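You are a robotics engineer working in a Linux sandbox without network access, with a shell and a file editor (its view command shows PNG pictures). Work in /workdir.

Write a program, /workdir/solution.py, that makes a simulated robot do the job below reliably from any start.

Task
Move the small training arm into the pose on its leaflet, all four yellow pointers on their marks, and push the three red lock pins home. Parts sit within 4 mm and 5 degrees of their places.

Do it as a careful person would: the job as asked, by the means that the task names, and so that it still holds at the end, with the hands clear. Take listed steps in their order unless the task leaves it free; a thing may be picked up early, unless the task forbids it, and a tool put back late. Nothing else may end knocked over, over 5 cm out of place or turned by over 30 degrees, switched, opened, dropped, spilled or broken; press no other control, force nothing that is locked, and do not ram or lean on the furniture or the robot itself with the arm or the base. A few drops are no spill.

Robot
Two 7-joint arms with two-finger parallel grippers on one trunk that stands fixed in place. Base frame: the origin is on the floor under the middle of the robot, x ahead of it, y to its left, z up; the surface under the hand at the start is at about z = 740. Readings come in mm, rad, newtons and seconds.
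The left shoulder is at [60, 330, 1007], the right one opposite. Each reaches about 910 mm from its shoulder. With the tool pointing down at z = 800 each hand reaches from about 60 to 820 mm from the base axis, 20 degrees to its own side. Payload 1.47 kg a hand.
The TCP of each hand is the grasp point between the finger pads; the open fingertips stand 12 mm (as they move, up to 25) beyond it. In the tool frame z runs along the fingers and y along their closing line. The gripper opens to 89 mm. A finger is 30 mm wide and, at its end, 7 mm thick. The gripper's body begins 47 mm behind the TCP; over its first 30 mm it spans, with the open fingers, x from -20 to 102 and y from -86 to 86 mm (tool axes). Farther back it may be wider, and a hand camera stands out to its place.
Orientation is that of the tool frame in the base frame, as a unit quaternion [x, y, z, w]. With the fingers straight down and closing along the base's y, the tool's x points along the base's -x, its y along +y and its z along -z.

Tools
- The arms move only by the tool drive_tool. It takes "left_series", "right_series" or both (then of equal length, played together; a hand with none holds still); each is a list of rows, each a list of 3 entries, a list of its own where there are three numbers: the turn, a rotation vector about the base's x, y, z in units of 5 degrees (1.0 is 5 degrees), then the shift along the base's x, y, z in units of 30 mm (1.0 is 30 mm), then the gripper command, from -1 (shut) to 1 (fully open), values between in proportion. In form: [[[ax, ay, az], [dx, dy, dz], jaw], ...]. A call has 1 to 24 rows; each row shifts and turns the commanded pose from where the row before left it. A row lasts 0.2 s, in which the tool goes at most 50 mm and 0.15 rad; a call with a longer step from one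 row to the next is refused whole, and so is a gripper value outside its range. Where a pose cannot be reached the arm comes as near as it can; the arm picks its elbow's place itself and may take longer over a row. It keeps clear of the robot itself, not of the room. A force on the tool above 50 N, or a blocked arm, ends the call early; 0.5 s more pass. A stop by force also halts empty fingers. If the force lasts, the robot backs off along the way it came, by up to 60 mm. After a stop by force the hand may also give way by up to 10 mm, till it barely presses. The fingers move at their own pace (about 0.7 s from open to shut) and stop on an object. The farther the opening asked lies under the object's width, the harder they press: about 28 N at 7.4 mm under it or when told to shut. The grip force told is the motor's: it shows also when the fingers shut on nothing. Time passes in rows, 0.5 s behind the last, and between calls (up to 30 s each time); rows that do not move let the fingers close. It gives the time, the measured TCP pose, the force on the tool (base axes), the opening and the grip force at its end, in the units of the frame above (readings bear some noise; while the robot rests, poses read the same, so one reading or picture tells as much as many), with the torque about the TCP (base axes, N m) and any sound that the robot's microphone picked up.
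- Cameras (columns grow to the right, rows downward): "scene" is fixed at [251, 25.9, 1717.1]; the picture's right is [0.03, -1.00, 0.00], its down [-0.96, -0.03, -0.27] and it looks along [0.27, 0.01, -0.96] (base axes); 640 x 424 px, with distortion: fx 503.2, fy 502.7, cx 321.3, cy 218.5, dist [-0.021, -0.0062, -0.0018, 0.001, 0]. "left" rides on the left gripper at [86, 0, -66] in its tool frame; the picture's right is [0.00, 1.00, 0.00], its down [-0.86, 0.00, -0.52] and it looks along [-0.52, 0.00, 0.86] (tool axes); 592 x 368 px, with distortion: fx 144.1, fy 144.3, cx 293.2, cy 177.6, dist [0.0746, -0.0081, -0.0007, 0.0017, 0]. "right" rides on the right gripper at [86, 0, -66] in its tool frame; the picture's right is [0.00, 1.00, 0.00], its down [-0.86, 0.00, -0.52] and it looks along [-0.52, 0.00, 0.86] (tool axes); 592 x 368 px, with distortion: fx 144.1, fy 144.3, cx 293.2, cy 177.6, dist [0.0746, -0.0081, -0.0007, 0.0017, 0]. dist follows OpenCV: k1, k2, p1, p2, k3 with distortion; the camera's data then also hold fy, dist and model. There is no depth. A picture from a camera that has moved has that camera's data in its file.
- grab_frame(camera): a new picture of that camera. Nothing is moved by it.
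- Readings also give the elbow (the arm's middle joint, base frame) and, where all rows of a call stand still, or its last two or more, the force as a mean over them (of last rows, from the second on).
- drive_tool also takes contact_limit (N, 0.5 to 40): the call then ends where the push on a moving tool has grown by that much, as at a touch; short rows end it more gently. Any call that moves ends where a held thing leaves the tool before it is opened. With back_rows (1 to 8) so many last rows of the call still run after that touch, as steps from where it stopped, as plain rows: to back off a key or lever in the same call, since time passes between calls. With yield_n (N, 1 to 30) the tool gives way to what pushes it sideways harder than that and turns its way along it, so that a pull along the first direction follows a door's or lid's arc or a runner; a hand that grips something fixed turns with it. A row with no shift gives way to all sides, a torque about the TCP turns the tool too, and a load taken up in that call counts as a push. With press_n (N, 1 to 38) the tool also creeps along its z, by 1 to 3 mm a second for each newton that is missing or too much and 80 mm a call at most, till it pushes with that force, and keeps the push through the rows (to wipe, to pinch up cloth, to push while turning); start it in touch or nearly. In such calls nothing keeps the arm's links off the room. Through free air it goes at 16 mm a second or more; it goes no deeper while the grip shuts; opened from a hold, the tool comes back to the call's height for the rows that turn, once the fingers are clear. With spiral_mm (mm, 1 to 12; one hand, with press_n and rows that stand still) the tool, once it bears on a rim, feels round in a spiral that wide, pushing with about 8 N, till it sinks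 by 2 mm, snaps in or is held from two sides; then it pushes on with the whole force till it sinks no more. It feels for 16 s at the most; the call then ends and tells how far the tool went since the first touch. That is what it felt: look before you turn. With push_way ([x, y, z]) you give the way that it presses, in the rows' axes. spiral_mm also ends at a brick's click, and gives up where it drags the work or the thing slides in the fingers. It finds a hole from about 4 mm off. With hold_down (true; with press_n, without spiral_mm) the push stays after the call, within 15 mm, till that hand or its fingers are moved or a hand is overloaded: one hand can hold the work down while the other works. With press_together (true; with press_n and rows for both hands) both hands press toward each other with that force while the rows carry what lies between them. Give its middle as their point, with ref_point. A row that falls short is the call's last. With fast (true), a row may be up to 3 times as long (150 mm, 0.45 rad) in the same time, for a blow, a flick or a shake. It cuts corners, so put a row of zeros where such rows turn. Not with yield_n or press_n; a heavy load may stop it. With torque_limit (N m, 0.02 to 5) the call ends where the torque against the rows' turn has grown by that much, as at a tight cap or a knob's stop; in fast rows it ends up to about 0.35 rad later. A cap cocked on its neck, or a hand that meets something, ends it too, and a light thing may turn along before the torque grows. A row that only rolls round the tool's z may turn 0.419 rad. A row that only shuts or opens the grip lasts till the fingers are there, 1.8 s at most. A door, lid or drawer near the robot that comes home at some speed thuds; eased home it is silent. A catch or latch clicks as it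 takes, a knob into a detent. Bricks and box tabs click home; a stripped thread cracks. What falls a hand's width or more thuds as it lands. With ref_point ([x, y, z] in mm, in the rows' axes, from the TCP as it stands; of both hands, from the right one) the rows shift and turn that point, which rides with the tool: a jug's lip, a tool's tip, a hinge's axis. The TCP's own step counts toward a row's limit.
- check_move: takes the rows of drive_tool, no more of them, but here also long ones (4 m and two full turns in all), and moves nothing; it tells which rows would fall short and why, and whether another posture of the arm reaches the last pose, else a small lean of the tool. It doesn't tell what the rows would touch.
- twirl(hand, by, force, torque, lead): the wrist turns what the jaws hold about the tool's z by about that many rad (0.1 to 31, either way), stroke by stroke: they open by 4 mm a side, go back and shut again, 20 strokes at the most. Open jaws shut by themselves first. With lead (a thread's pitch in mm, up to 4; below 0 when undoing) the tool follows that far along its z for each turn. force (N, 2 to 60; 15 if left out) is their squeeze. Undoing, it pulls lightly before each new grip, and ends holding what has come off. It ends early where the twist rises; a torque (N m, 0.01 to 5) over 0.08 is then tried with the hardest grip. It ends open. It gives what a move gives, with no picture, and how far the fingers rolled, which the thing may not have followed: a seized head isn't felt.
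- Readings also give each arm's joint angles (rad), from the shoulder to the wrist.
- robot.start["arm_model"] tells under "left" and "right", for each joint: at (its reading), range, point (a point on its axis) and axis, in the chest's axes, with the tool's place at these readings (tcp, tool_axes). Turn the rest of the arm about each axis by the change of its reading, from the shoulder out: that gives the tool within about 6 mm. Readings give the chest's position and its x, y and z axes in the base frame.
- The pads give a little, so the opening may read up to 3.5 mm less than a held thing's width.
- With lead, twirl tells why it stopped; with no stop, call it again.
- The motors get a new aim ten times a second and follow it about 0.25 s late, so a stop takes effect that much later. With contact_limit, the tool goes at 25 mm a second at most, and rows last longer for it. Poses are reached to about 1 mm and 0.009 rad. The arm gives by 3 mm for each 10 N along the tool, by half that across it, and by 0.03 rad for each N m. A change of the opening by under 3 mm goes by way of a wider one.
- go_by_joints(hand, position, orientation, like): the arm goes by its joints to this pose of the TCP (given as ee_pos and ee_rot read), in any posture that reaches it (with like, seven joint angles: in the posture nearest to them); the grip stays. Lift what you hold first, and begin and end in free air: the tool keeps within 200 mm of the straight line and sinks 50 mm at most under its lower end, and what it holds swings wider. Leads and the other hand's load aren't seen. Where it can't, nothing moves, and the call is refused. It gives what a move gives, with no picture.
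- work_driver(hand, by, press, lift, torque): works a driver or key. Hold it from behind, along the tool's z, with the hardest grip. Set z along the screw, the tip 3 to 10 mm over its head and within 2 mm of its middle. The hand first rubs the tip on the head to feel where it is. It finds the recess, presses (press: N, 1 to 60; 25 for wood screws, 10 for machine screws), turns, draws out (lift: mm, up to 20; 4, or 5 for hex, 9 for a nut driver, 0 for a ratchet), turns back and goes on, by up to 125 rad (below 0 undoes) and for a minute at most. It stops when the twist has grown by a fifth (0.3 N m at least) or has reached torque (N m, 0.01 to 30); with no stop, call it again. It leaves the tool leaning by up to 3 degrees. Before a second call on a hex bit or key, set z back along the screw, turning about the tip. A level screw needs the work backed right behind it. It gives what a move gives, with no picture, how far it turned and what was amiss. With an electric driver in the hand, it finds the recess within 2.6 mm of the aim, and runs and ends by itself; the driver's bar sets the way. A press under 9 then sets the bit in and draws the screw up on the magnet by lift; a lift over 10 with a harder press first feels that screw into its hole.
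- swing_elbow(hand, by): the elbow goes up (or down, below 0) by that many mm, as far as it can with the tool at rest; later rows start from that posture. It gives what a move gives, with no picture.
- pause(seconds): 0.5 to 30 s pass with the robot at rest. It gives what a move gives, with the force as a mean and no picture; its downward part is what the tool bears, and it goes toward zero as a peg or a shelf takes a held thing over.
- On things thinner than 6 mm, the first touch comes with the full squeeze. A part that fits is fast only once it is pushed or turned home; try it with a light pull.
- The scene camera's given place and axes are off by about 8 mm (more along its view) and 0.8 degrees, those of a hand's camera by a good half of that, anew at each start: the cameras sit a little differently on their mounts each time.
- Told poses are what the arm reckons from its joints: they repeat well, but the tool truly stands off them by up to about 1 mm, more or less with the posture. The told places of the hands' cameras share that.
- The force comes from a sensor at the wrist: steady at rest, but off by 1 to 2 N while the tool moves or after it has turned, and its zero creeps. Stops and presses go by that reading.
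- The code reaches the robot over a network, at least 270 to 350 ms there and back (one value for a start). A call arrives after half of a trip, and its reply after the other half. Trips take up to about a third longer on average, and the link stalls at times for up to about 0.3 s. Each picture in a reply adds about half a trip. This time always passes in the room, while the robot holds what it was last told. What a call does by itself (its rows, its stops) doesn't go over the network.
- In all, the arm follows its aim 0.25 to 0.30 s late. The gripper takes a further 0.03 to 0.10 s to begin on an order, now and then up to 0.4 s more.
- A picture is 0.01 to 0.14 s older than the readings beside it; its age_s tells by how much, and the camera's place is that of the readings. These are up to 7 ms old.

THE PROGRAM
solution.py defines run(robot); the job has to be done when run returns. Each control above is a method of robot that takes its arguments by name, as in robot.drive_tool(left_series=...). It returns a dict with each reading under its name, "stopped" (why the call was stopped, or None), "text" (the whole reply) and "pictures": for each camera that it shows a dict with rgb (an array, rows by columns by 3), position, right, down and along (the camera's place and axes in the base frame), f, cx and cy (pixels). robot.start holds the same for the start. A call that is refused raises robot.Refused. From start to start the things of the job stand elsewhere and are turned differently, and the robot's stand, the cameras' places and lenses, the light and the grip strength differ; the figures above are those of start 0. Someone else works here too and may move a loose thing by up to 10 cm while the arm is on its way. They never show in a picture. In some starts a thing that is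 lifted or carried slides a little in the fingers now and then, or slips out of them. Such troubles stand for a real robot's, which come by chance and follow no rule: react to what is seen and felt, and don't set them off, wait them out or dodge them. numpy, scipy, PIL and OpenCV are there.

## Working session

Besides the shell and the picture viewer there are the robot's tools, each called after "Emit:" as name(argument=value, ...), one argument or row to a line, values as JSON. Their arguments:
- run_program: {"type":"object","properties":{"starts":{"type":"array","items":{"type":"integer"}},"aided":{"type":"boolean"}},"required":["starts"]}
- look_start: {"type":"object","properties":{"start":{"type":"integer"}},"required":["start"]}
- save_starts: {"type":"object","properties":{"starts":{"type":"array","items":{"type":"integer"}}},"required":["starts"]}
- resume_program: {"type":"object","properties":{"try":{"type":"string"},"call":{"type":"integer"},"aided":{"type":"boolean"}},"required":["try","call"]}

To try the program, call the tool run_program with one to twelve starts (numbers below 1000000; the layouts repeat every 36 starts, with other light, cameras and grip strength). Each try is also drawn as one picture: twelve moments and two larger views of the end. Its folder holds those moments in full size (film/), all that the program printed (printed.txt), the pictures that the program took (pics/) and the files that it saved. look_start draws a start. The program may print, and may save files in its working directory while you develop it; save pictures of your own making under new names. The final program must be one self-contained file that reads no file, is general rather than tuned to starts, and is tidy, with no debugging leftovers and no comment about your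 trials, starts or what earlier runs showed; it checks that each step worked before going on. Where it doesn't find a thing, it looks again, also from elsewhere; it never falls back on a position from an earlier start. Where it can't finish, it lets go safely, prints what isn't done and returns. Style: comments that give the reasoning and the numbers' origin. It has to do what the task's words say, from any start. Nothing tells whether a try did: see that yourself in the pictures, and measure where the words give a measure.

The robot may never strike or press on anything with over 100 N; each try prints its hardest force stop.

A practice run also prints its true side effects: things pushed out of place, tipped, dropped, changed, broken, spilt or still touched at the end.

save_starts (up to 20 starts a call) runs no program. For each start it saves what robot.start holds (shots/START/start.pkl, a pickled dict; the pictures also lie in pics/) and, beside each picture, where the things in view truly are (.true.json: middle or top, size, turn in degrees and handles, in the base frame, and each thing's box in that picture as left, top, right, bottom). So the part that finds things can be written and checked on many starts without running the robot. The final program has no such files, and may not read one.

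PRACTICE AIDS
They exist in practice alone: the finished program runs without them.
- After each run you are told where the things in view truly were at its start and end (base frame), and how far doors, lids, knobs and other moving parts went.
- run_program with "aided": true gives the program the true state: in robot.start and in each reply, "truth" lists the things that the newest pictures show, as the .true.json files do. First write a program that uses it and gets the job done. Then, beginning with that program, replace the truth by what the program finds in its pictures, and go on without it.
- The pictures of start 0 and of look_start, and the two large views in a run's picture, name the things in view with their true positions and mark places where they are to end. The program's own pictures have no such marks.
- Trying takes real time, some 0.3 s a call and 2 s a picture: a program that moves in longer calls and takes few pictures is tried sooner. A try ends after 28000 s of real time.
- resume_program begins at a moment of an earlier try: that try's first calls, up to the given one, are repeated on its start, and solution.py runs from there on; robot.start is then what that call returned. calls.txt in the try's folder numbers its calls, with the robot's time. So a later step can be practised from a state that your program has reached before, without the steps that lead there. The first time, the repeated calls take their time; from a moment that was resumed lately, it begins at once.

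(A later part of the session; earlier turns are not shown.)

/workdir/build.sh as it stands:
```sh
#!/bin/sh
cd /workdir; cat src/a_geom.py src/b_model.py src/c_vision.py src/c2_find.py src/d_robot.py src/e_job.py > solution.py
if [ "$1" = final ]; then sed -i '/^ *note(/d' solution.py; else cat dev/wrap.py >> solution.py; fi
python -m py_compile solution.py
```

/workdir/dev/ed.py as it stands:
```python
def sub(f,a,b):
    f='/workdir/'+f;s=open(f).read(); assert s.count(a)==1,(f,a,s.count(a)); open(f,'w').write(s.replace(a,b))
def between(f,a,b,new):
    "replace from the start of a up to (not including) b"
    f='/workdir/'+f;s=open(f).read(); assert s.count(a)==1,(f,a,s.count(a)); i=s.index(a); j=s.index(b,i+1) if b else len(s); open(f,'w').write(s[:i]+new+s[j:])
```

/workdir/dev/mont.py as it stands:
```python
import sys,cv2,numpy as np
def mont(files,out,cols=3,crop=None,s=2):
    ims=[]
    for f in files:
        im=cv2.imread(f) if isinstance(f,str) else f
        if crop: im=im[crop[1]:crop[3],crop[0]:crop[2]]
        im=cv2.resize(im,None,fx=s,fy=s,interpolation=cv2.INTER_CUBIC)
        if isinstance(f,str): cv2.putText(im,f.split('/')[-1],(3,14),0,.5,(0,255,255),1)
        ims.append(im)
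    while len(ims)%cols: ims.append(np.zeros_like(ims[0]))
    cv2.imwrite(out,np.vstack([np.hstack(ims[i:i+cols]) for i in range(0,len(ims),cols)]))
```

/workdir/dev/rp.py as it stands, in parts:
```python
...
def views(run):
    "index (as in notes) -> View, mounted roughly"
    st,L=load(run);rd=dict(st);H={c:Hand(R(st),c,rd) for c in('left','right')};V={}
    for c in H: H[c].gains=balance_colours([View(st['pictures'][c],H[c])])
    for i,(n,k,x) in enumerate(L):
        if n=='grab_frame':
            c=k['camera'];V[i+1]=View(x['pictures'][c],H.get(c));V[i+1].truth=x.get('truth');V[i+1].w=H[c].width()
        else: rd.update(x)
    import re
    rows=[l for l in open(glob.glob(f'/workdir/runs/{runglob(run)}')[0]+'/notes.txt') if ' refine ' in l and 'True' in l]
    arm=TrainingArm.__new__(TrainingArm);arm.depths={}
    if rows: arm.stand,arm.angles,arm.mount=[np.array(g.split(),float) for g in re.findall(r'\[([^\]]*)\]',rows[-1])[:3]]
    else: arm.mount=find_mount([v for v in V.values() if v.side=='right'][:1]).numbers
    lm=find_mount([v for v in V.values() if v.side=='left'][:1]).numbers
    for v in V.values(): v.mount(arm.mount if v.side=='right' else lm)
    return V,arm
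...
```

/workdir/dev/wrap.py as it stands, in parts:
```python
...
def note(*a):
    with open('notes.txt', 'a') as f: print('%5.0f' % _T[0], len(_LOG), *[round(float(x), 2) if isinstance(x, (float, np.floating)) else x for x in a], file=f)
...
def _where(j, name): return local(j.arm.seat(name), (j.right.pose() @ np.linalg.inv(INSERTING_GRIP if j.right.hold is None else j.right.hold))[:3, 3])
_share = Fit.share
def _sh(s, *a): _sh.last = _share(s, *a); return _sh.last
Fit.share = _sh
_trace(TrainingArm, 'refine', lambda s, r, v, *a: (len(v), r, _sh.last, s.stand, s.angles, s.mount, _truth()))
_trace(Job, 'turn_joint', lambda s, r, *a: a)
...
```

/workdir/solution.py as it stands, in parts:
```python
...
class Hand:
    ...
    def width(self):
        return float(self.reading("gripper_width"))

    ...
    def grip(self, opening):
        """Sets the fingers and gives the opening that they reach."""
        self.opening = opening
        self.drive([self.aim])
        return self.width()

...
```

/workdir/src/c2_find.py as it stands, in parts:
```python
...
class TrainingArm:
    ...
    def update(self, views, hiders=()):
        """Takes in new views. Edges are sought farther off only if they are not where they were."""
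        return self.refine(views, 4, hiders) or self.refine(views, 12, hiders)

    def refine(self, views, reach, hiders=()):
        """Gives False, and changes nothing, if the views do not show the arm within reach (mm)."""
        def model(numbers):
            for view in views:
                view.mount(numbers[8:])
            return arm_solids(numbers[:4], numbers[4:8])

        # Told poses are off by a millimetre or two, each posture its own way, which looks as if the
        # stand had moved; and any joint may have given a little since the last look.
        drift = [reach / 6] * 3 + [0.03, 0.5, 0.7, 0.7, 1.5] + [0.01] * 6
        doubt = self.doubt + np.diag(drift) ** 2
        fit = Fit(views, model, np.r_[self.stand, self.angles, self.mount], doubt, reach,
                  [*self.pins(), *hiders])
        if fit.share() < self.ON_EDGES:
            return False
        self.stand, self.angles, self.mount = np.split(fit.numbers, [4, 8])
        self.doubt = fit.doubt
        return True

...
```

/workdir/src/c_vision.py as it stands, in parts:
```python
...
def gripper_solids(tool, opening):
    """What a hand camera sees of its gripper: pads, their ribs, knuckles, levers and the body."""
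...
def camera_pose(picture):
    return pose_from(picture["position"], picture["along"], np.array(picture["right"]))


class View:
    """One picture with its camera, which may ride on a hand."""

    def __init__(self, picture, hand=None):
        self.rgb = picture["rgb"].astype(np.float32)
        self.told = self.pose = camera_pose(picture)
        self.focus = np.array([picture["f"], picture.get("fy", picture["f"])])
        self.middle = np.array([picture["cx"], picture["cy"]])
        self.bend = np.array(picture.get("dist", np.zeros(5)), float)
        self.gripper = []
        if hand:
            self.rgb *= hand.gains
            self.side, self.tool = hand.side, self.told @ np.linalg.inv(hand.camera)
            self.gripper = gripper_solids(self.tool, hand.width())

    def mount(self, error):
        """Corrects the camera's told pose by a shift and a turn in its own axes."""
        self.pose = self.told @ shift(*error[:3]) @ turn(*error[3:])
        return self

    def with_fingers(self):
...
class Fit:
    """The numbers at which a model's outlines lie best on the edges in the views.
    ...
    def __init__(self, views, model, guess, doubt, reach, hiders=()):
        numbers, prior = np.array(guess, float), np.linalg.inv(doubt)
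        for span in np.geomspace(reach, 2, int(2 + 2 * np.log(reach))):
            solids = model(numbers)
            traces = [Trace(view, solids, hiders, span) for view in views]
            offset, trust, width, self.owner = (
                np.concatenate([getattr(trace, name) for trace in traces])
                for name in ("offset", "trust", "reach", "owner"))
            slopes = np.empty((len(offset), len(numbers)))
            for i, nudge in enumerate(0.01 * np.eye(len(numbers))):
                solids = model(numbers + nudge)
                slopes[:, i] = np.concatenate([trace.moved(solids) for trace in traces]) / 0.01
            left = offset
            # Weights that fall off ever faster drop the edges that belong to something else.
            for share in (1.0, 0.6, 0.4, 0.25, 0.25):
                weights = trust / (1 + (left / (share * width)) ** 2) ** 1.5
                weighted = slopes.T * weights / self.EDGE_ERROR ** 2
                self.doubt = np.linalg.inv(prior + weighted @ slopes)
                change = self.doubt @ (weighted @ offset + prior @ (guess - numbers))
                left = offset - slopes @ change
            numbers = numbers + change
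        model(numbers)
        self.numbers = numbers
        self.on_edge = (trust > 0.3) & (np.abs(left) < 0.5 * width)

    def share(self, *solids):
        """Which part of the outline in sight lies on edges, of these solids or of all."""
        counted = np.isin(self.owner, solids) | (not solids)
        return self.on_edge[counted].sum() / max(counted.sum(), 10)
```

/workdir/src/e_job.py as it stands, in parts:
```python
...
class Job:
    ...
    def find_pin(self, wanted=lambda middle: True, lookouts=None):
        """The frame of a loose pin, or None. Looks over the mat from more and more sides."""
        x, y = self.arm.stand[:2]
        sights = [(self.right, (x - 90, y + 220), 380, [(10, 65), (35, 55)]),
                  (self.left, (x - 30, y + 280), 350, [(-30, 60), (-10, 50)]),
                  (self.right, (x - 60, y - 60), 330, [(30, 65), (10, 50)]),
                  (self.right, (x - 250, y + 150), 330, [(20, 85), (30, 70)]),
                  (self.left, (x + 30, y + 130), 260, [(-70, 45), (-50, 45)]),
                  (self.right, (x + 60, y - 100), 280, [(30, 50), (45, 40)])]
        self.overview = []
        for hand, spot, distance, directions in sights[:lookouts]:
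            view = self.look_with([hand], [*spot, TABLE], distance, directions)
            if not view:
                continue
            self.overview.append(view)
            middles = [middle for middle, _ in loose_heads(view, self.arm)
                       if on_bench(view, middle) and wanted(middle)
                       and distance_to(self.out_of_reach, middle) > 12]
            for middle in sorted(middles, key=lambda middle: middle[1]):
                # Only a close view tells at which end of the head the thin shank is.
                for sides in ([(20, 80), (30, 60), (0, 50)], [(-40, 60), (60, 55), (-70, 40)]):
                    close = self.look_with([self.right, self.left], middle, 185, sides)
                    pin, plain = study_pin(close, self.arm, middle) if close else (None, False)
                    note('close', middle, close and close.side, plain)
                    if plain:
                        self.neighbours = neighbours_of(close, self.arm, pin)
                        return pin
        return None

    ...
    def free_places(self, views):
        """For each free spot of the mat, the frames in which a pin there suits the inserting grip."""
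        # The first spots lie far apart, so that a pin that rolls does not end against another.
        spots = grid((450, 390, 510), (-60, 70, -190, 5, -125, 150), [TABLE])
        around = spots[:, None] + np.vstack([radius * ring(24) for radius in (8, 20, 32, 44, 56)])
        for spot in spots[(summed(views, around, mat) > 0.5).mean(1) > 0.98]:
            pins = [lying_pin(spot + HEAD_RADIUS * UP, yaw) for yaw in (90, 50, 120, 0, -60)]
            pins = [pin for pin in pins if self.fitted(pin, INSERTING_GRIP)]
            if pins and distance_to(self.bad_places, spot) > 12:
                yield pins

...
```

```bash
cd /workdir/dev && export OMP_NUM_THREADS=1 && python - <<'E'
from ed import *
C='src/c_vision.py'
between(C,'        self.on_edge = (trust > 0.3)',None,'''        on_edges = (trust > 0.3) & (np.abs(left) < 0.5 * width)
        self.share = on_edges.sum() / max(len(on_edges), 10)    # of the outline that is in sight


''')
sub(C,'''            offset, trust, width, self.owner = (
                np.concatenate([getattr(trace, name) for trace in traces])
                for name in ("offset", "trust", "reach", "owner"))
''','''            offset, trust, width = (np.concatenate([getattr(trace, name) for trace in traces])
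                                    for name in ("offset", "trust", "reach"))
''')
between(C,'class View:','    def mount(self, error):','''class View:
    """One picture from a hand's camera, with that camera and the gripper before it."""

    def __init__(self, picture, hand):
        self.rgb = (picture["rgb"] * hand.gains).astype(np.float32)
        self.told = self.pose = camera_pose(picture)
        self.focus = np.array([picture["f"], picture.get("fy", picture["f"])])
        self.middle = np.array([picture["cx"], picture["cy"]])
        self.bend = np.array(picture.get("dist", np.zeros(5)), float)
        self.tool = self.told @ np.linalg.inv(hand.camera)
        self.gripper = gripper_solids(self.tool, hand.width())

''')
sub('src/c2_find.py','fit.share()','fit.share')
sub('src/e_job.py',"note('close', middle, close and close.side, plain)","note('close', middle, plain)")
sub('src/e_job.py','''        """For each free spot of the mat, the frames in which a pin there suits the inserting grip."""''','''        """For each free spot of the mat, the ways a pin can lie there for the inserting grip."""''')
sub('dev/rp.py',"V[i+1].truth=","V[i+1].side=c;V[i+1].truth=")
sub('dev/wrap.py','''_share = Fit.share
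def _sh(s, *a): _sh.last = _share(s, *a); return _sh.last
Fit.share = _sh
''','''_fit = Fit.__init__
def _sh(s, *a): _fit(s, *a); _sh.last = s.share
Fit.__init__ = _sh
''')
E
cd .. && ./build.sh final && wc -l solution.py && awk 'length>100{print FNR": "$0}' solution.py; grep -n -i -E "note\(|truth|pickle|open\(|trial|start [0-9]|earlier run|debug|print\(" solution.py; python - <<'E'
import ast,re,collections
s=open('/workdir/solution.py').read();t=ast.parse(s)
load=collections.Counter();store=set()
for n in ast.walk(t):
    if isinstance(n,ast.Name): (load.update([n.id]) if isinstance(n.ctx,ast.Load) else store.add(n.id))
    elif isinstance(n,ast.Attribute): (load.update([n.attr]) if isinstance(n.ctx,ast.Load) else store.add(n.attr))
    elif isinstance(n,(ast.FunctionDef,ast.ClassDef)): store.add(n.name)
    elif isinstance(n,ast.alias): store.add(n.asname or n.name)
    elif isinstance(n,ast.arg): store.add(n.arg)
    elif isinstance(n,ast.ExceptHandler) and n.name: store.add(n.name)
print('unused',[x for x in store if not load[x]])
import builtins
print('undefined',{n.id for n in ast.walk(t) if isinstance(n,ast.Name) and n.id not in store and not hasattr(builtins,n.id)})
for f in ast.walk(t):
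    if isinstance(f,ast.FunctionDef):
        used={n.id for n in ast.walk(f) if isinstance(n,ast.Name) and isinstance(n.ctx,ast.Load)}
        un=[a.arg for a in f.args.args if a.arg not in used and a.arg!='self']+[n.id for n in ast.walk(f) if isinstance(n,ast.Name) and isinstance(n.ctx,ast.Store) and n.id not in used and n.id!='_']
        if un: print(f.name,un)
print([m.start() for m in re.finditer(r'\n{4,}| +\n',s)], [s[m.start():m.start()+60] for m in re.finditer(r'[^\n]\n\n?# -----',s)])
E
```

```text
1678 solution.py
1663:            print("Setback:", trouble)
1678:    print("Not done: " + "; ".join(job.undone()) if job.undone() else "Done.")
unused ['run', '_', '__init__']
undefined set()
[] []
```

Emit:
run_program(
  starts=[24,25,26,27,28,29,30,31,32,33,34,35],
)

```text
start 24: the program ran to its end; ended at 485 s after 238 calls; force stops 0; side effects: none; picture: runs/029_start24/film.png
truly, at the start (base frame, mm): lock pin middle [633.0, 145.0, 748.0], turned 92.0 degrees; lock pin middle [652.0, 237.0, 748.0], turned 6.0 degrees; lock pin middle [403.0, 169.0, 748.0], turned 121.0 degrees; green forearm middle [567.0, -96.0, 903.0], turned to -96.0 degrees (shut -105.0, open 20.0); orange claw middle [526.0, -47.0, 829.0], turned to 45.0 degrees (shut -80.0, open 80.0); blue upper arm middle [598.0, -132.0, 871.0], turned to 43.0 degrees (shut 30.0, open 120.0); training arm turntable middle [625.0, -166.0, 819.0], turned to 40.0 degrees (shut -60.0, open 60.0); brass thumb nut middle [455.0, 385.0, 748.0], turned 90.0 degrees; blue gear motor middle [555.0, 385.0, 751.0], turned -90.0 degrees; brass thumb nut middle [449.0, 445.0, 748.0], turned 90.0 degrees; rover wheel middle [556.0, 465.0, 771.0], turned -180.0 degrees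; brass thumb nut middle [455.0, 505.0, 748.0], turned 90.0 degrees; leaflet middle [801.0, 19.0, 873.0], turned -86.0 degrees; radio module middle [665.0, 360.0, 760.0], turned -88.0 degrees; black lead middle [525.0, -380.0, 743.0]; black plug middle [622.0, -353.0, 746.0], turned -90.0 degrees
truly, at the end (base frame, mm): lock pin middle [594.0, -157.0, 859.0], turned -90.0 degrees; lock pin middle [569.0, -222.0, 805.0], turned 176.0 degrees; lock pin middle [594.0, -140.0, 915.0], turned -90.0 degrees; black lead middle [525.0, -380.0, 743.0]; red lead middle [525.0, -490.0, 743.0]; green forearm middle [625.0, -123.0, 946.0], turned to -50.5 degrees (shut -105.0, open 20.0); blue upper arm middle [625.0, -148.0, 887.0], turned to 73.6 degrees (shut 30.0, open 120.0); black plug middle [622.0, -407.0, 746.0], turned -90.0 degrees; black plug middle [622.0, -353.0, 746.0], turned -90.0 degrees; training arm turntable middle [624.0, -166.0, 819.0], turned to -0.4 degrees (shut -60.0, open 60.0); red plug middle [622.0, -463.0, 746.0], turned -90.0 degrees; red plug middle [622.0, -517.0, 746.0], turned -90.0 degrees; orange claw middle [626.0, -32.0, 975.0], turned to -60.6 degrees (shut -80.0, open 80.0)
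truly, parts that move: green forearm turns from -105 (shut) to 20 (open) degrees: -96 at the start, -96.4 to -49.8 on the way, -50.5 at the end; orange claw turns from -80 (shut) to 80 (open) degrees: 45 at the start, -60.6 to 45 on the way, -60.6 at the end; blue upper arm turns from 30 (shut) to 120 (open) degrees: 43 at the start, 42.7 to 75.1 on the way, 73.6 at the end; training arm turntable turns from -60 (shut) to 60 (open) degrees: 40 at the start, -1.8 to 40.8 on the way, -0.4 at the end
Done.

start 25: the program ran to its end; ended at 449 s after 208 calls; force stops 0; side effects: none; picture: runs/029_start25/film.png
truly, at the start (base frame, mm): lock pin middle [607.0, -181.0, 748.0], turned 26.0 degrees; lock pin middle [622.0, 48.0, 748.0], turned -60.0 degrees; lock pin middle [630.0, -54.0, 748.0], turned 8.0 degrees; green forearm middle [567.0, -246.0, 903.0], turned to -96.0 degrees (shut -105.0, open 20.0); orange claw middle [526.0, -197.0, 829.0], turned to 45.0 degrees (shut -80.0, open 80.0); blue upper arm middle [598.0, -282.0, 871.0], turned to 43.0 degrees (shut 30.0, open 120.0); training arm turntable middle [625.0, -316.0, 819.0], turned to 40.0 degrees (shut -60.0, open 60.0); brass thumb nut middle [455.0, 235.0, 748.0], turned 90.0 degrees; blue gear motor middle [555.0, 235.0, 751.0], turned -90.0 degrees; brass thumb nut middle [449.0, 295.0, 748.0], turned 90.0 degrees
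truly, at the end (base frame, mm): lock pin middle [569.0, -372.0, 805.0], turned 103.0 degrees; lock pin middle [594.0, -293.0, 916.0], turned -91.0 degrees; lock pin middle [594.0, -307.0, 859.0], turned -91.0 degrees; green forearm middle [625.0, -278.0, 948.0], turned to -50.3 degrees (shut -105.0, open 20.0); blue upper arm middle [625.0, -300.0, 888.0], turned to 75.6 degrees (shut 30.0, open 120.0); orange claw middle [626.0, -188.0, 980.0], turned to -60.6 degrees (shut -80.0, open 80.0); spacer sleeve middle [460.0, 430.0, 754.0], turned 90.0 degrees; training arm turntable middle [624.0, -316.0, 819.0], turned to -0.4 degrees (shut -60.0, open 60.0); brass thumb nut middle [455.0, 355.0, 748.0], turned 90.0 degrees; brass thumb nut middle [449.0, 295.0, 748.0], turned 90.0 degrees; black lead middle [525.0, -530.0, 743.0]; rover wheel middle [556.0, 315.0, 771.0], turned -180.0 degrees; rover chassis middle [630.0, 480.0, 780.0], turned -90.0 degrees; brass thumb nut middle [455.0, 235.0, 748.0], turned 90.0 degrees; black plug middle [622.0, -503.0, 746.0], turned -90.0 degrees; black plug middle [622.0, -557.0, 746.0], turned -90.0 degrees
truly, parts that move: green forearm turns from -105 (shut) to 20 (open) degrees: -96 at the start, -96.2 to -49.8 on the way, -50.3 at the end; orange claw turns from -80 (shut) to 80 (open) degrees: 45 at the start, -60.6 to 45 on the way, -60.6 at the end; blue upper arm turns from 30 (shut) to 120 (open) degrees: 43 at the start, 42.9 to 75.9 on the way, 75.6 at the end; training arm turntable turns from -60 (shut) to 60 (open) degrees: 40 at the start, -0.5 to 40 on the way, -0.4 at the end
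Done.

start 26: the program ran to its end; ended at 456 s after 199 calls; force stops 0; side effects: none; picture: runs/029_start26/film.png
truly, at the start (base frame, mm): lock pin middle [685.0, 244.0, 748.0], turned 15.0 degrees; lock pin middle [445.0, 108.0, 748.0], turned -81.0 degrees; lock pin middle [458.0, 342.0, 748.0], turned 63.0 degrees; green forearm middle [617.0, 4.0, 903.0], turned to -96.0 degrees (shut -105.0, open 20.0); blue upper arm middle [648.0, -33.0, 871.0], turned to 43.0 degrees (shut 30.0, open 120.0); orange claw middle [576.0, 53.0, 829.0], turned to 45.0 degrees (shut -80.0, open 80.0); training arm turntable middle [675.0, -66.0, 819.0], turned to 40.0 degrees (shut -60.0, open 60.0); brass thumb nut middle [505.0, 485.0, 748.0], turned 90.0 degrees
truly, at the end (base frame, mm): lock pin middle [619.0, -123.0, 805.0], turned 166.0 degrees; lock pin middle [644.0, -57.0, 859.0], turned -91.0 degrees; lock pin middle [644.0, -41.0, 916.0], turned -90.0 degrees; brass thumb nut middle [505.0, 485.0, 748.0], turned 90.0 degrees; brass thumb nut middle [499.0, 545.0, 748.0], turned 90.0 degrees; brass thumb nut middle [505.0, 605.0, 748.0], turned 90.0 degrees; red lead middle [575.0, -390.0, 743.0]; black lead middle [575.0, -280.0, 743.0]; rover wheel middle [606.0, 565.0, 771.0], turned -180.0 degrees; blue gear motor middle [605.0, 485.0, 751.0], turned -90.0 degrees; spacer sleeve middle [510.0, 680.0, 754.0], turned 90.0 degrees; red plug middle [672.0, -363.0, 746.0], turned -90.0 degrees; red plug middle [672.0, -417.0, 746.0], turned -90.0 degrees; black plug middle [672.0, -307.0, 746.0], turned -90.0 degrees; black plug middle [672.0, -253.0, 746.0], turned -90.0 degrees
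truly, parts that move: green forearm turns from -105 (shut) to 20 (open) degrees: -96 at the start, -96.5 to -49.6 on the way, -50.5 at the end; blue upper arm turns from 30 (shut) to 120 (open) degrees: 43 at the start, 42.6 to 75.2 on the way, 73.8 at the end; orange claw turns from -80 (shut) to 80 (open) degrees: 45 at the start, -59.6 to 45 on the way, -59.6 at the end; training arm turntable turns from -60 (shut) to 60 (open) degrees: 40 at the start, -0.7 to 40 on the way, -0.4 at the end
Done.

start 27: the program ran to its end; ended at 472 s after 215 calls; force stops 0; side effects: none; picture: runs/029_start27/film.png
truly, at the start (base frame, mm): lock pin middle [605.0, 180.0, 748.0], turned -43.0 degrees; lock pin middle [640.0, 103.0, 748.0], turned -73.0 degrees; lock pin middle [385.0, 149.0, 748.0], turned 85.0 degrees; green forearm middle [567.0, -96.0, 903.0], turned to -96.0 degrees (shut -105.0, open 20.0); blue upper arm middle [598.0, -132.0, 871.0], turned to 43.0 degrees (shut 30.0, open 120.0); orange claw middle [526.0, -47.0, 829.0], turned to 45.0 degrees (shut -80.0, open 80.0); training arm turntable middle [625.0, -166.0, 819.0], turned to 40.0 degrees (shut -60.0, open 60.0); brass thumb nut middle [455.0, 385.0, 748.0], turned 90.0 degrees; brass thumb nut middle [449.0, 445.0, 748.0], turned 90.0 degrees; blue gear motor middle [555.0, 385.0, 751.0], turned -90.0 degrees; black lead middle [525.0, -380.0, 743.0]; rover wheel middle [556.0, 465.0, 771.0], turned -180.0 degrees; black plug middle [622.0, -353.0, 746.0], turned -90.0 degrees; brass thumb nut middle [455.0, 505.0, 748.0], turned 90.0 degrees; radio module middle [665.0, 360.0, 760.0], turned -88.0 degrees; black plug middle [622.0, -407.0, 746.0], turned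 -90.0 degrees
truly, at the end (base frame, mm): lock pin middle [594.0, -157.0, 859.0], turned 90.0 degrees; lock pin middle [569.0, -222.0, 805.0], turned -146.0 degrees; lock pin middle [594.0, -142.0, 916.0], turned -90.0 degrees; brass thumb nut middle [449.0, 445.0, 748.0], turned 90.0 degrees; brass thumb nut middle [455.0, 505.0, 748.0], turned 90.0 degrees; spacer sleeve middle [460.0, 580.0, 754.0], turned 90.0 degrees; brass thumb nut middle [455.0, 385.0, 748.0], turned 90.0 degrees; rover wheel middle [556.0, 465.0, 771.0], turned -180.0 degrees; black lead middle [525.0, -380.0, 743.0]; red lead middle [525.0, -490.0, 743.0]; green forearm middle [625.0, -126.0, 947.0], turned to -50.2 degrees (shut -105.0, open 20.0); blue upper arm middle [625.0, -149.0, 888.0], turned to 74.7 degrees (shut 30.0, open 120.0); blue gear motor middle [555.0, 385.0, 751.0], turned -90.0 degrees; black plug middle [622.0, -353.0, 746.0], turned -90.0 degrees; black plug middle [622.0, -407.0, 746.0], turned -90.0 degrees; training arm turntable middle [624.0, -166.0, 819.0], turned to -0.5 degrees (shut -60.0, open 60.0)
truly, parts that move: green forearm turns from -105 (shut) to 20 (open) degrees: -96 at the start, -96.4 to -49.7 on the way, -50.2 at the end; blue upper arm turns from 30 (shut) to 120 (open) degrees: 43 at the start, 42.6 to 75.3 on the way, 74.7 at the end; orange claw turns from -80 (shut) to 80 (open) degrees: 45 at the start, -60.2 to 45 on the way, -60.2 at the end; training arm turntable turns from -60 (shut) to 60 (open) degrees: 40 at the start, -0.6 to 40 on the way, -0.5 at the end
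Setback: the pin is no longer where it was
Done.

start 28: the program ran to its end; ended at 503 s after 231 calls; force stops 0; side effects: none; picture: runs/029_start28/film.png
truly, at the start (base frame, mm): lock pin middle [630.0, 199.0, 748.0], turned 157.0 degrees; lock pin middle [433.0, 277.0, 748.0], turned 110.0 degrees; lock pin middle [473.0, 164.0, 748.0], turned 145.0 degrees; green forearm middle [567.0, -46.0, 903.0], turned to -96.0 degrees (shut -105.0, open 20.0); blue upper arm middle [598.0, -82.0, 871.0], turned to 43.0 degrees (shut 30.0, open 120.0); orange claw middle [526.0, 3.0, 829.0], turned to 45.0 degrees (shut -80.0, open 80.0); training arm turntable middle [625.0, -116.0, 819.0], turned to 40.0 degrees (shut -60.0, open 60.0); brass thumb nut middle [455.0, 435.0, 748.0], turned 90.0 degrees; brass thumb nut middle [449.0, 495.0, 748.0], turned 90.0 degrees; blue gear motor middle [555.0, 435.0, 751.0], turned -90.0 degrees; rover wheel middle [556.0, 515.0, 771.0], turned -180.0 degrees; brass thumb nut middle [455.0, 555.0, 748.0], turned 90.0 degrees; black lead middle [525.0, -330.0, 743.0]; black plug middle [622.0, -303.0, 746.0], turned -90.0 degrees; radio module middle [665.0, 410.0, 760.0], turned -88.0 degrees; leaflet middle [832.0, 46.0, 873.0], turned -77.0 degrees
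truly, at the end (base frame, mm): lock pin middle [569.0, -172.0, 805.0], turned 146.0 degrees; lock pin middle [594.0, -91.0, 916.0], turned -90.0 degrees; lock pin middle [594.0, -107.0, 859.0], turned -90.0 degrees; brass thumb nut middle [449.0, 495.0, 748.0], turned 90.0 degrees; brass thumb nut middle [455.0, 435.0, 748.0], turned 90.0 degrees; brass thumb nut middle [455.0, 555.0, 748.0], turned 90.0 degrees; rover wheel middle [556.0, 515.0, 771.0], turned -180.0 degrees; black lead middle [525.0, -330.0, 743.0]; red lead middle [525.0, -440.0, 743.0]; spacer sleeve middle [460.0, 630.0, 754.0], turned 90.0 degrees; blue gear motor middle [555.0, 435.0, 751.0], turned -90.0 degrees; black plug middle [622.0, -357.0, 746.0], turned -90.0 degrees; red plug middle [622.0, -413.0, 746.0], turned -90.0 degrees; black plug middle [622.0, -303.0, 746.0], turned -90.0 degrees; red plug middle [622.0, -467.0, 746.0], turned -90.0 degrees; green forearm middle [625.0, -74.0, 947.0], turned to -50.1 degrees (shut -105.0, open 20.0)
truly, parts that move: green forearm turns from -105 (shut) to 20 (open) degrees: -96 at the start, -96.2 to -49.2 on the way, -50.1 at the end; blue upper arm turns from 30 (shut) to 120 (open) degrees: 43 at the start, 42.7 to 75.1 on the way, 74 at the end; orange claw turns from -80 (shut) to 80 (open) degrees: 45 at the start, -59.6 to 45 on the way, -59.6 at the end; training arm turntable turns from -60 (shut) to 60 (open) degrees: 40 at the start, -1.3 to 40 on the way, -0.4 at the end
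Setback: the left hand did not arrive: stopped in row 1 (left hand): the held thing left the tool
Done.

start 29: the program ran to its end; ended at 499 s after 219 calls; force stops 0; side effects: none; picture: runs/029_start29/film.png
truly, at the start (base frame, mm): lock pin middle [727.0, 172.0, 748.0], turned 22.0 degrees; lock pin middle [472.0, 213.0, 748.0], turned -133.0 degrees; lock pin middle [670.0, 55.0, 748.0], turned -122.0 degrees; green forearm middle [667.0, -46.0, 903.0], turned to -96.0 degrees (shut -105.0, open 20.0); blue upper arm middle [698.0, -83.0, 871.0], turned to 43.0 degrees (shut 30.0, open 120.0); orange claw middle [626.0, 3.0, 829.0], turned to 45.0 degrees (shut -80.0, open 80.0); training arm turntable middle [725.0, -116.0, 819.0], turned to 40.0 degrees (shut -60.0, open 60.0); brass thumb nut middle [555.0, 435.0, 748.0], turned 90.0 degrees; black lead middle [625.0, -330.0, 743.0]; brass thumb nut middle [549.0, 495.0, 748.0], turned 90.0 degrees; black plug middle [722.0, -303.0, 746.0], turned -90.0 degrees; blue gear motor middle [655.0, 435.0, 751.0], turned -90.0 degrees
truly, at the end (base frame, mm): lock pin middle [694.0, -108.0, 859.0], turned 90.0 degrees; lock pin middle [694.0, -94.0, 916.0], turned 90.0 degrees; lock pin middle [669.0, -173.0, 805.0], turned 32.0 degrees; brass thumb nut middle [549.0, 495.0, 748.0], turned 90.0 degrees; brass thumb nut middle [555.0, 435.0, 748.0], turned 90.0 degrees; brass thumb nut middle [555.0, 555.0, 748.0], turned 90.0 degrees; spacer sleeve middle [560.0, 630.0, 754.0], turned 90.0 degrees; black lead middle [625.0, -330.0, 743.0]; red lead middle [625.0, -440.0, 743.0]; rover wheel middle [656.0, 515.0, 771.0], turned -180.0 degrees; blue gear motor middle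 [655.0, 435.0, 751.0], turned -90.0 degrees
truly, parts that move: green forearm turns from -105 (shut) to 20 (open) degrees: -96 at the start, -96.3 to -49.4 on the way, -50.7 at the end; blue upper arm turns from 30 (shut) to 120 (open) degrees: 43 at the start, 42.9 to 76.2 on the way, 76.1 at the end; orange claw turns from -80 (shut) to 80 (open) degrees: 45 at the start, -59.8 to 45 on the way, -59.8 at the end; training arm turntable turns from -60 (shut) to 60 (open) degrees: 40 at the start, -0.4 to 40 on the way, -0.3 at the end
Setback: the left hand did not arrive: stopped in row 1 (left hand): the held thing left the tool
Setback: the pin is no longer where it was
Done.

start 30: the program ran to its end; ended at 474 s after 212 calls; force stops 0; side effects: none; picture: runs/029_start30/film.png
truly, at the start (base frame, mm): lock pin middle [499.0, 307.0, 748.0], turned -12.0 degrees; lock pin middle [479.0, 184.0, 748.0], turned 101.0 degrees; lock pin middle [672.0, 224.0, 748.0], turned -24.0 degrees; green forearm middle [617.0, -46.0, 903.0], turned to -96.0 degrees (shut -105.0, open 20.0); brass thumb nut middle [505.0, 435.0, 748.0], turned 90.0 degrees; orange claw middle [576.0, 3.0, 829.0], turned to 45.0 degrees (shut -80.0, open 80.0); brass thumb nut middle [499.0, 495.0, 748.0], turned 90.0 degrees; blue upper arm middle [648.0, -83.0, 871.0], turned to 43.0 degrees (shut 30.0, open 120.0); blue gear motor middle [605.0, 435.0, 751.0], turned -90.0 degrees; rover wheel middle [606.0, 515.0, 771.0], turned -180.0 degrees; brass thumb nut middle [505.0, 555.0, 748.0], turned 90.0 degrees; training arm turntable middle [675.0, -116.0, 819.0], turned to 40.0 degrees (shut -60.0, open 60.0); radio module middle [715.0, 410.0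, 760.0], turned -88.0 degrees; spacer sleeve middle [510.0, 630.0, 754.0], turned 90.0 degrees; driver module middle [725.0, 530.0, 750.0], turned -84.0 degrees
truly, at the end (base frame, mm): lock pin middle [644.0, -93.0, 916.0], turned -90.0 degrees; lock pin middle [644.0, -108.0, 859.0], turned -91.0 degrees; lock pin middle [619.0, -172.0, 805.0], turned -125.0 degrees; brass thumb nut middle [499.0, 495.0, 748.0], turned 90.0 degrees; brass thumb nut middle [505.0, 435.0, 748.0], turned 90.0 degrees; brass thumb nut middle [505.0, 555.0, 748.0], turned 90.0 degrees; spacer sleeve middle [510.0, 630.0, 754.0], turned 90.0 degrees; black lead middle [575.0, -330.0, 743.0]; red lead middle [575.0, -440.0, 743.0]; rover wheel middle [606.0, 515.0, 771.0], turned -180.0 degrees; blue gear motor middle [605.0, 435.0, 751.0], turned -90.0 degrees; black plug middle [672.0, -357.0, 746.0], turned -90.0 degrees; red plug middle [672.0, -413.0, 746.0], turned -90.0 degrees; black plug middle [672.0, -303.0, 746.0], turned -90.0 degrees; green forearm middle [675.0, -77.0, 947.0], turned to -50.1 degrees (shut -105.0, open 20.0); red plug middle [672.0, -467.0, 746.0], turned -90.0 degrees
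truly, parts that move: green forearm turns from -105 (shut) to 20 (open) degrees: -96 at the start, -96.4 to -49.5 on the way, -50.1 at the end; orange claw turns from -80 (shut) to 80 (open) degrees: 45 at the start, -59.9 to 45 on the way, -59.9 at the end; blue upper arm turns from 30 (shut) to 120 (open) degrees: 43 at the start, 42.7 to 75.6 on the way, 75.3 at the end; training arm turntable turns from -60 (shut) to 60 (open) degrees: 40 at the start, -0.5 to 40 on the way, -0.4 at the end
Setback: the pin is no longer where it was
Done.

start 31: the program ran to its end; ended at 697 s after 344 calls; force stops 0; side effects: none; picture: runs/029_start31/film.png
truly, at the start (base frame, mm): lock pin middle [421.0, 159.0, 748.0], turned -8.0 degrees; lock pin middle [398.0, 23.0, 748.0], turned -24.0 degrees; lock pin middle [701.0, 149.0, 748.0], turned 134.0 degrees; green forearm middle [567.0, -146.0, 903.0], turned to -96.0 degrees (shut -105.0, open 20.0); blue upper arm middle [598.0, -182.0, 871.0], turned to 43.0 degrees (shut 30.0, open 120.0); orange claw middle [526.0, -97.0, 829.0], turned to 45.0 degrees (shut -80.0, open 80.0); training arm turntable middle [625.0, -216.0, 819.0], turned to 40.0 degrees (shut -60.0, open 60.0); brass thumb nut middle [455.0, 335.0, 748.0], turned 90.0 degrees; blue gear motor middle [555.0, 335.0, 751.0], turned -90.0 degrees; brass thumb nut middle [449.0, 395.0, 748.0], turned 90.0 degrees; rover wheel middle [556.0, 415.0, 771.0], turned -180.0 degrees; black lead middle [525.0, -430.0, 743.0]; brass thumb nut middle [455.0, 455.0, 748.0], turned 90.0 degrees; radio module middle [665.0, 310.0, 760.0], turned -88.0 degrees; black plug middle [622.0, -403.0, 746.0], turned -90.0 degrees
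truly, at the end (base frame, mm): lock pin middle [594.0, -191.0, 916.0], turned -90.0 degrees; lock pin middle [569.0, -272.0, 805.0], turned 85.0 degrees; lock pin middle [594.0, -207.0, 859.0], turned 90.0 degrees; brass thumb nut middle [455.0, 455.0, 748.0], turned 90.0 degrees; spacer sleeve middle [460.0, 530.0, 754.0], turned 90.0 degrees; green forearm middle [625.0, -175.0, 947.0], turned to -49.9 degrees (shut -105.0, open 20.0); brass thumb nut middle [449.0, 395.0, 748.0], turned 90.0 degrees; blue upper arm middle [625.0, -199.0, 888.0], turned to 74.5 degrees (shut 30.0, open 120.0); black lead middle [525.0, -430.0, 743.0]; rover wheel middle [556.0, 415.0, 771.0], turned -180.0 degrees; brass thumb nut middle [455.0, 335.0, 748.0], turned 90.0 degrees; training arm turntable middle [624.0, -216.0, 819.0], turned to -0.4 degrees (shut -60.0, open 60.0); red lead middle [525.0, -540.0, 743.0]; orange claw middle [626.0, -85.0, 979.0], turned to -60.0 degrees (shut -80.0, open 80.0); blue gear motor middle [555.0, 335.0, 751.0], turned -90.0 degrees; black plug middle [622.0, -403.0, 746.0], turned -90.0 degrees
truly, parts that move: green forearm turns from -105 (shut) to 20 (open) degrees: -96 at the start, -96.2 to -49 on the way, -49.9 at the end; blue upper arm turns from 30 (shut) to 120 (open) degrees: 43 at the start, 42.7 to 75.2 on the way, 74.5 at the end; orange claw turns from -80 (shut) to 80 (open) degrees: 45 at the start, -60 to 45 on the way, -60 at the end; training arm turntable turns from -60 (shut) to 60 (open) degrees: 40 at the start, -2.2 to 40 on the way, -0.4 at the end
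Setback: the pin is no longer where it was
Setback: the pin slipped out of the fingers
Setback: the left hand did not arrive: stopped in row 12 (left hand): the held thing left the tool
Setback: the right hand did not arrive: stopped in row 1 (right hand): the held thing left the tool
Setback: the turntable's pin did not go in
Done.

start 32: the program ran to its end; ended at 481 s after 221 calls; force stops 0; side effects: none; picture: runs/029_start32/film.png
truly, at the start (base frame, mm): lock pin middle [626.0, 179.0, 748.0], turned -154.0 degrees; lock pin middle [445.0, 126.0, 748.0], turned -178.0 degrees; lock pin middle [442.0, -122.0, 748.0], turned 71.0 degrees; green forearm middle [567.0, -146.0, 903.0], turned to -96.0 degrees (shut -105.0, open 20.0); orange claw middle [526.0, -97.0, 829.0], turned to 45.0 degrees (shut -80.0, open 80.0); blue upper arm middle [598.0, -182.0, 871.0], turned to 43.0 degrees (shut 30.0, open 120.0); training arm turntable middle [625.0, -216.0, 819.0], turned to 40.0 degrees (shut -60.0, open 60.0); brass thumb nut middle [455.0, 335.0, 748.0], turned 90.0 degrees; blue gear motor middle [555.0, 335.0, 751.0], turned -90.0 degrees; brass thumb nut middle [449.0, 395.0, 748.0], turned 90.0 degrees; rover wheel middle [556.0, 415.0, 771.0], turned -180.0 degrees; radio module middle [665.0, 310.0, 760.0], turned -88.0 degrees; black lead middle [525.0, -430.0, 743.0]; brass thumb nut middle [455.0, 455.0, 748.0], turned 90.0 degrees; black plug middle [622.0, -403.0, 746.0], turned -90.0 degrees; black plug middle [622.0, -457.0, 746.0], turned -90.0 degrees
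truly, at the end (base frame, mm): lock pin middle [569.0, -272.0, 805.0], turned 179.0 degrees; lock pin middle [594.0, -193.0, 916.0], turned -89.0 degrees; lock pin middle [594.0, -207.0, 859.0], turned -91.0 degrees; brass thumb nut middle [455.0, 455.0, 748.0], turned 90.0 degrees; spacer sleeve middle [460.0, 530.0, 754.0], turned 90.0 degrees; green forearm middle [625.0, -177.0, 948.0], turned to -50.4 degrees (shut -105.0, open 20.0); brass thumb nut middle [449.0, 395.0, 748.0], turned 90.0 degrees; blue upper arm middle [625.0, -200.0, 888.0], turned to 75.4 degrees (shut 30.0, open 120.0); black lead middle [525.0, -430.0, 743.0]; rover wheel middle [556.0, 415.0, 771.0], turned -180.0 degrees; brass thumb nut middle [455.0, 335.0, 748.0], turned 90.0 degrees; training arm turntable middle [624.0, -216.0, 819.0], turned to -0.4 degrees (shut -60.0, open 60.0); red lead middle [525.0, -540.0, 743.0]; orange claw middle [626.0, -87.0, 980.0], turned to -59.7 degrees (shut -80.0, open 80.0); blue gear motor middle [555.0, 335.0, 751.0], turned -90.0 degrees; black plug middle [622.0, -403.0, 746.0], turned -90.0 degrees
truly, parts that move: green forearm turns from -105 (shut) to 20 (open) degrees: -96 at the start, -96.2 to -49.3 on the way, -50.4 at the end; orange claw turns from -80 (shut) to 80 (open) degrees: 45 at the start, -59.7 to 45.1 on the way, -59.7 at the end; blue upper arm turns from 30 (shut) to 120 (open) degrees: 43 at the start, 42.9 to 75.7 on the way, 75.4 at the end; training arm turntable turns from -60 (shut) to 60 (open) degrees: 40 at the start, -0.5 to 40 on the way, -0.4 at the end
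Setback: the right hand did not arrive: stopped in row 1 (right hand): the held thing left the tool
Setback: the right hand did not arrive: stopped in row 5 (right hand): the held thing left the tool
Done.

start 33: the program ran to its end; ended at 461 s after 220 calls; force stops 0; side effects: none; picture: runs/029_start33/film.png
truly, at the start (base frame, mm): lock pin middle [640.0, 20.0, 748.0], turned -158.0 degrees; lock pin middle [619.0, 143.0, 748.0], turned 16.0 degrees; lock pin middle [651.0, -97.0, 748.0], turned -76.0 degrees; green forearm middle [567.0, -196.0, 903.0], turned to -96.0 degrees (shut -105.0, open 20.0); orange claw middle [526.0, -147.0, 829.0], turned to 45.0 degrees (shut -80.0, open 80.0); blue upper arm middle [598.0, -232.0, 871.0], turned to 43.0 degrees (shut 30.0, open 120.0); training arm turntable middle [625.0, -266.0, 819.0], turned to 40.0 degrees (shut -60.0, open 60.0); brass thumb nut middle [455.0, 285.0, 748.0], turned 90.0 degrees; blue gear motor middle [555.0, 285.0, 751.0], turned -90.0 degrees; brass thumb nut middle [449.0, 345.0, 748.0], turned 90.0 degrees; rover wheel middle [556.0, 365.0, 771.0], turned -180.0 degrees; brass thumb nut middle [455.0, 405.0, 748.0], turned 90.0 degrees; radio module middle [665.0, 260.0, 760.0], turned -88.0 degrees; spacer sleeve middle [460.0, 480.0, 754.0], turned 90.0 degrees; black lead middle [525.0, -480.0, 743.0]; driver module middle [675.0, 380.0, 750.0], turned -84.0 degrees
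truly, at the end (base frame, mm): lock pin middle [594.0, -242.0, 916.0], turned -90.0 degrees; lock pin middle [569.0, -322.0, 805.0], turned -148.0 degrees; lock pin middle [594.0, -257.0, 859.0], turned -91.0 degrees; green forearm middle [625.0, -226.0, 947.0], turned to -48.9 degrees (shut -105.0, open 20.0); blue upper arm middle [625.0, -249.0, 888.0], turned to 74.7 degrees (shut 30.0, open 120.0); spacer sleeve middle [460.0, 480.0, 754.0], turned 90.0 degrees; brass thumb nut middle [455.0, 405.0, 748.0], turned 90.0 degrees; brass thumb nut middle [449.0, 345.0, 748.0], turned 90.0 degrees; orange claw middle [626.0, -136.0, 981.0], turned to -61.7 degrees (shut -80.0, open 80.0); training arm turntable middle [624.0, -266.0, 819.0], turned to -0.4 degrees (shut -60.0, open 60.0); black lead middle [525.0, -480.0, 743.0]; rover wheel middle [556.0, 365.0, 771.0], turned -180.0 degrees; brass thumb nut middle [455.0, 285.0, 748.0], turned 90.0 degrees; rover chassis middle [630.0, 530.0, 780.0], turned -90.0 degrees; black plug middle [622.0, -453.0, 746.0], turned -90.0 degrees; red lead middle [525.0, -590.0, 743.0]
truly, parts that move: green forearm turns from -105 (shut) to 20 (open) degrees: -96 at the start, -96.3 to -48.3 on the way, -48.9 at the end; orange claw turns from -80 (shut) to 80 (open) degrees: 45 at the start, -62 to 45 on the way, -61.7 at the end; blue upper arm turns from 30 (shut) to 120 (open) degrees: 43 at the start, 42.8 to 75.9 on the way, 74.7 at the end; training arm turntable turns from -60 (shut) to 60 (open) degrees: 40 at the start, -0.5 to 40 on the way, -0.4 at the end
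Setback: the shoulder is out of reach
Done.

start 34: the program ran to its end; ended at 398 s after 192 calls; force stops 0; side effects: none; picture: runs/029_start34/film.png
truly, at the start (base frame, mm): lock pin middle [558.0, 90.0, 748.0], turned -173.0 degrees; lock pin middle [622.0, -102.0, 748.0], turned 165.0 degrees; lock pin middle [565.0, -62.0, 748.0], turned 18.0 degrees; green forearm middle [617.0, -196.0, 903.0], turned to -96.0 degrees (shut -105.0, open 20.0); orange claw middle [576.0, -147.0, 829.0], turned to 45.0 degrees (shut -80.0, open 80.0); blue upper arm middle [648.0, -232.0, 871.0], turned to 43.0 degrees (shut 30.0, open 120.0); brass thumb nut middle [505.0, 285.0, 748.0], turned 90.0 degrees; brass thumb nut middle [499.0, 345.0, 748.0], turned 90.0 degrees; blue gear motor middle [605.0, 285.0, 751.0], turned -90.0 degrees; training arm turntable middle [675.0, -266.0, 819.0], turned to 40.0 degrees (shut -60.0, open 60.0); rover wheel middle [606.0, 365.0, 771.0], turned -180.0 degrees; brass thumb nut middle [505.0, 405.0, 748.0], turned 90.0 degrees; radio module middle [715.0, 260.0, 760.0], turned -88.0 degrees; black lead middle [575.0, -480.0, 743.0]; spacer sleeve middle [510.0, 480.0, 754.0], turned 90.0 degrees
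truly, at the end (base frame, mm): lock pin middle [644.0, -242.0, 916.0], turned -90.0 degrees; lock pin middle [619.0, -322.0, 805.0], turned 145.0 degrees; lock pin middle [644.0, -257.0, 859.0], turned -90.0 degrees; spacer sleeve middle [510.0, 480.0, 754.0], turned 90.0 degrees; green forearm middle [675.0, -226.0, 947.0], turned to -50.5 degrees (shut -105.0, open 20.0); brass thumb nut middle [505.0, 405.0, 748.0], turned 90.0 degrees; blue upper arm middle [675.0, -250.0, 888.0], turned to 75.0 degrees (shut 30.0, open 120.0); brass thumb nut middle [499.0, 345.0, 748.0], turned 90.0 degrees; black lead middle [575.0, -480.0, 743.0]; orange claw middle [676.0, -136.0, 979.0], turned to -59.9 degrees (shut -80.0, open 80.0); training arm turntable middle [674.0, -266.0, 819.0], turned to -0.4 degrees (shut -60.0, open 60.0); rover wheel middle [606.0, 365.0, 771.0], turned -180.0 degrees; brass thumb nut middle [505.0, 285.0, 748.0], turned 90.0 degrees; red lead middle [575.0, -590.0, 743.0]; rover chassis middle [680.0, 530.0, 780.0], turned -90.0 degrees; black plug middle [672.0, -453.0, 746.0], turned -90.0 degrees
truly, parts that move: green forearm turns from -105 (shut) to 20 (open) degrees: -96 at the start, -96.2 to -50 on the way, -50.5 at the end; orange claw turns from -80 (shut) to 80 (open) degrees: 45 at the start, -59.9 to 45 on the way, -59.9 at the end; blue upper arm turns from 30 (shut) to 120 (open) degrees: 43 at the start, 42.7 to 75.4 on the way, 75 at the end; training arm turntable turns from -60 (shut) to 60 (open) degrees: 40 at the start, -0.7 to 40.1 on the way, -0.4 at the end
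Done.

start 35: the program ran to its end; ended at 416 s after 191 calls; force stops 0; side effects: none; picture: runs/029_start35/film.png
truly, at the start (base frame, mm): lock pin middle [492.0, 25.0, 748.0], turned 132.0 degrees; lock pin middle [567.0, 64.0, 748.0], turned -66.0 degrees; lock pin middle [477.0, 161.0, 748.0], turned 170.0 degrees; green forearm middle [567.0, -46.0, 903.0], turned to -96.0 degrees (shut -105.0, open 20.0); blue upper arm middle [598.0, -82.0, 871.0], turned to 43.0 degrees (shut 30.0, open 120.0); orange claw middle [526.0, 3.0, 829.0], turned to 45.0 degrees (shut -80.0, open 80.0); training arm turntable middle [625.0, -116.0, 819.0], turned to 40.0 degrees (shut -60.0, open 60.0); black lead middle [525.0, -330.0, 743.0]; black plug middle [622.0, -303.0, 746.0], turned -90.0 degrees; black plug middle [622.0, -357.0, 746.0], turned -90.0 degrees; red lead middle [525.0, -440.0, 743.0]; red plug middle [622.0, -413.0, 746.0], turned -90.0 degrees; red plug middle [622.0, -467.0, 746.0], turned -90.0 degrees
truly, at the end (base frame, mm): lock pin middle [594.0, -108.0, 859.0], turned -90.0 degrees; lock pin middle [569.0, -172.0, 805.0], turned -161.0 degrees; lock pin middle [594.0, -93.0, 916.0], turned -90.0 degrees; brass thumb nut middle [449.0, 495.0, 748.0], turned 90.0 degrees; brass thumb nut middle [455.0, 435.0, 748.0], turned 90.0 degrees; brass thumb nut middle [455.0, 555.0, 748.0], turned 90.0 degrees; rover wheel middle [556.0, 515.0, 771.0], turned -180.0 degrees; black lead middle [525.0, -330.0, 743.0]; red lead middle [525.0, -440.0, 743.0]; spacer sleeve middle [460.0, 630.0, 754.0], turned 90.0 degrees; blue gear motor middle [555.0, 435.0, 751.0], turned -90.0 degrees; black plug middle [622.0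, -357.0, 746.0], turned -90.0 degrees; red plug middle [622.0, -413.0, 746.0], turned -90.0 degrees; black plug middle [622.0, -303.0, 746.0], turned -90.0 degrees; green forearm middle [625.0, -77.0, 948.0], turned to -50.4 degrees (shut -105.0, open 20.0); red plug middle [622.0, -467.0, 746.0], turned -90.0 degrees
truly, parts that move: green forearm turns from -105 (shut) to 20 (open) degrees: -96 at the start, -96.5 to -49.6 on the way, -50.4 at the end; blue upper arm turns from 30 (shut) to 120 (open) degrees: 43 at the start, 42.7 to 76.2 on the way, 75.6 at the end; orange claw turns from -80 (shut) to 80 (open) degrees: 45 at the start, -60.4 to 45 on the way, -60.4 at the end; training arm turntable turns from -60 (shut) to 60 (open) degrees: 40 at the start, -0.4 to 40 on the way, -0.4 at the end
Done.
```

```bash
cd /workdir/dev && python - <<'E'
import glob,cv2,numpy as np
from mont import mont
ims=[]
for s in (24,33):
    fs=sorted(glob.glob(f'/workdir/runs/029_start{s}/pics/*right.png'))[-3:]
    for f in fs:
        im=cv2.imread(f)[0:250,160:430];im=cv2.resize(im,None,fx=2.2,fy=2.2,interpolation=cv2.INTER_CUBIC);cv2.putText(im,f'{s} '+f[-13:],(3,14),0,.5,(0,255,255),1);ims.append(im)
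mont(ims,'/tmp/a.png',3,None,1)
E
grep -n -i -E "press|spiral" ../runs/029_start31/calls.txt | cut -c1-200; sed -n 1,3p ../runs/029_start31/calls.txt | cut -c1-200; ls ../runs/029_start31 ../runs/029_start31/pics | head -20
```

```text
1 3.0 s drive_tool
2 3.4 s grab_frame
3 7.0 s drive_tool
../runs/029_start31:
calls.txt
film
film.png
pics
printed.txt
solution.py

../runs/029_start31/pics:
000_left.json
000_left.png
000_right.json
000_right.png
000_scene.json
000_scene.png
002_left.json
002_left.png
005_right.json
005_right.png
007_right.json
```

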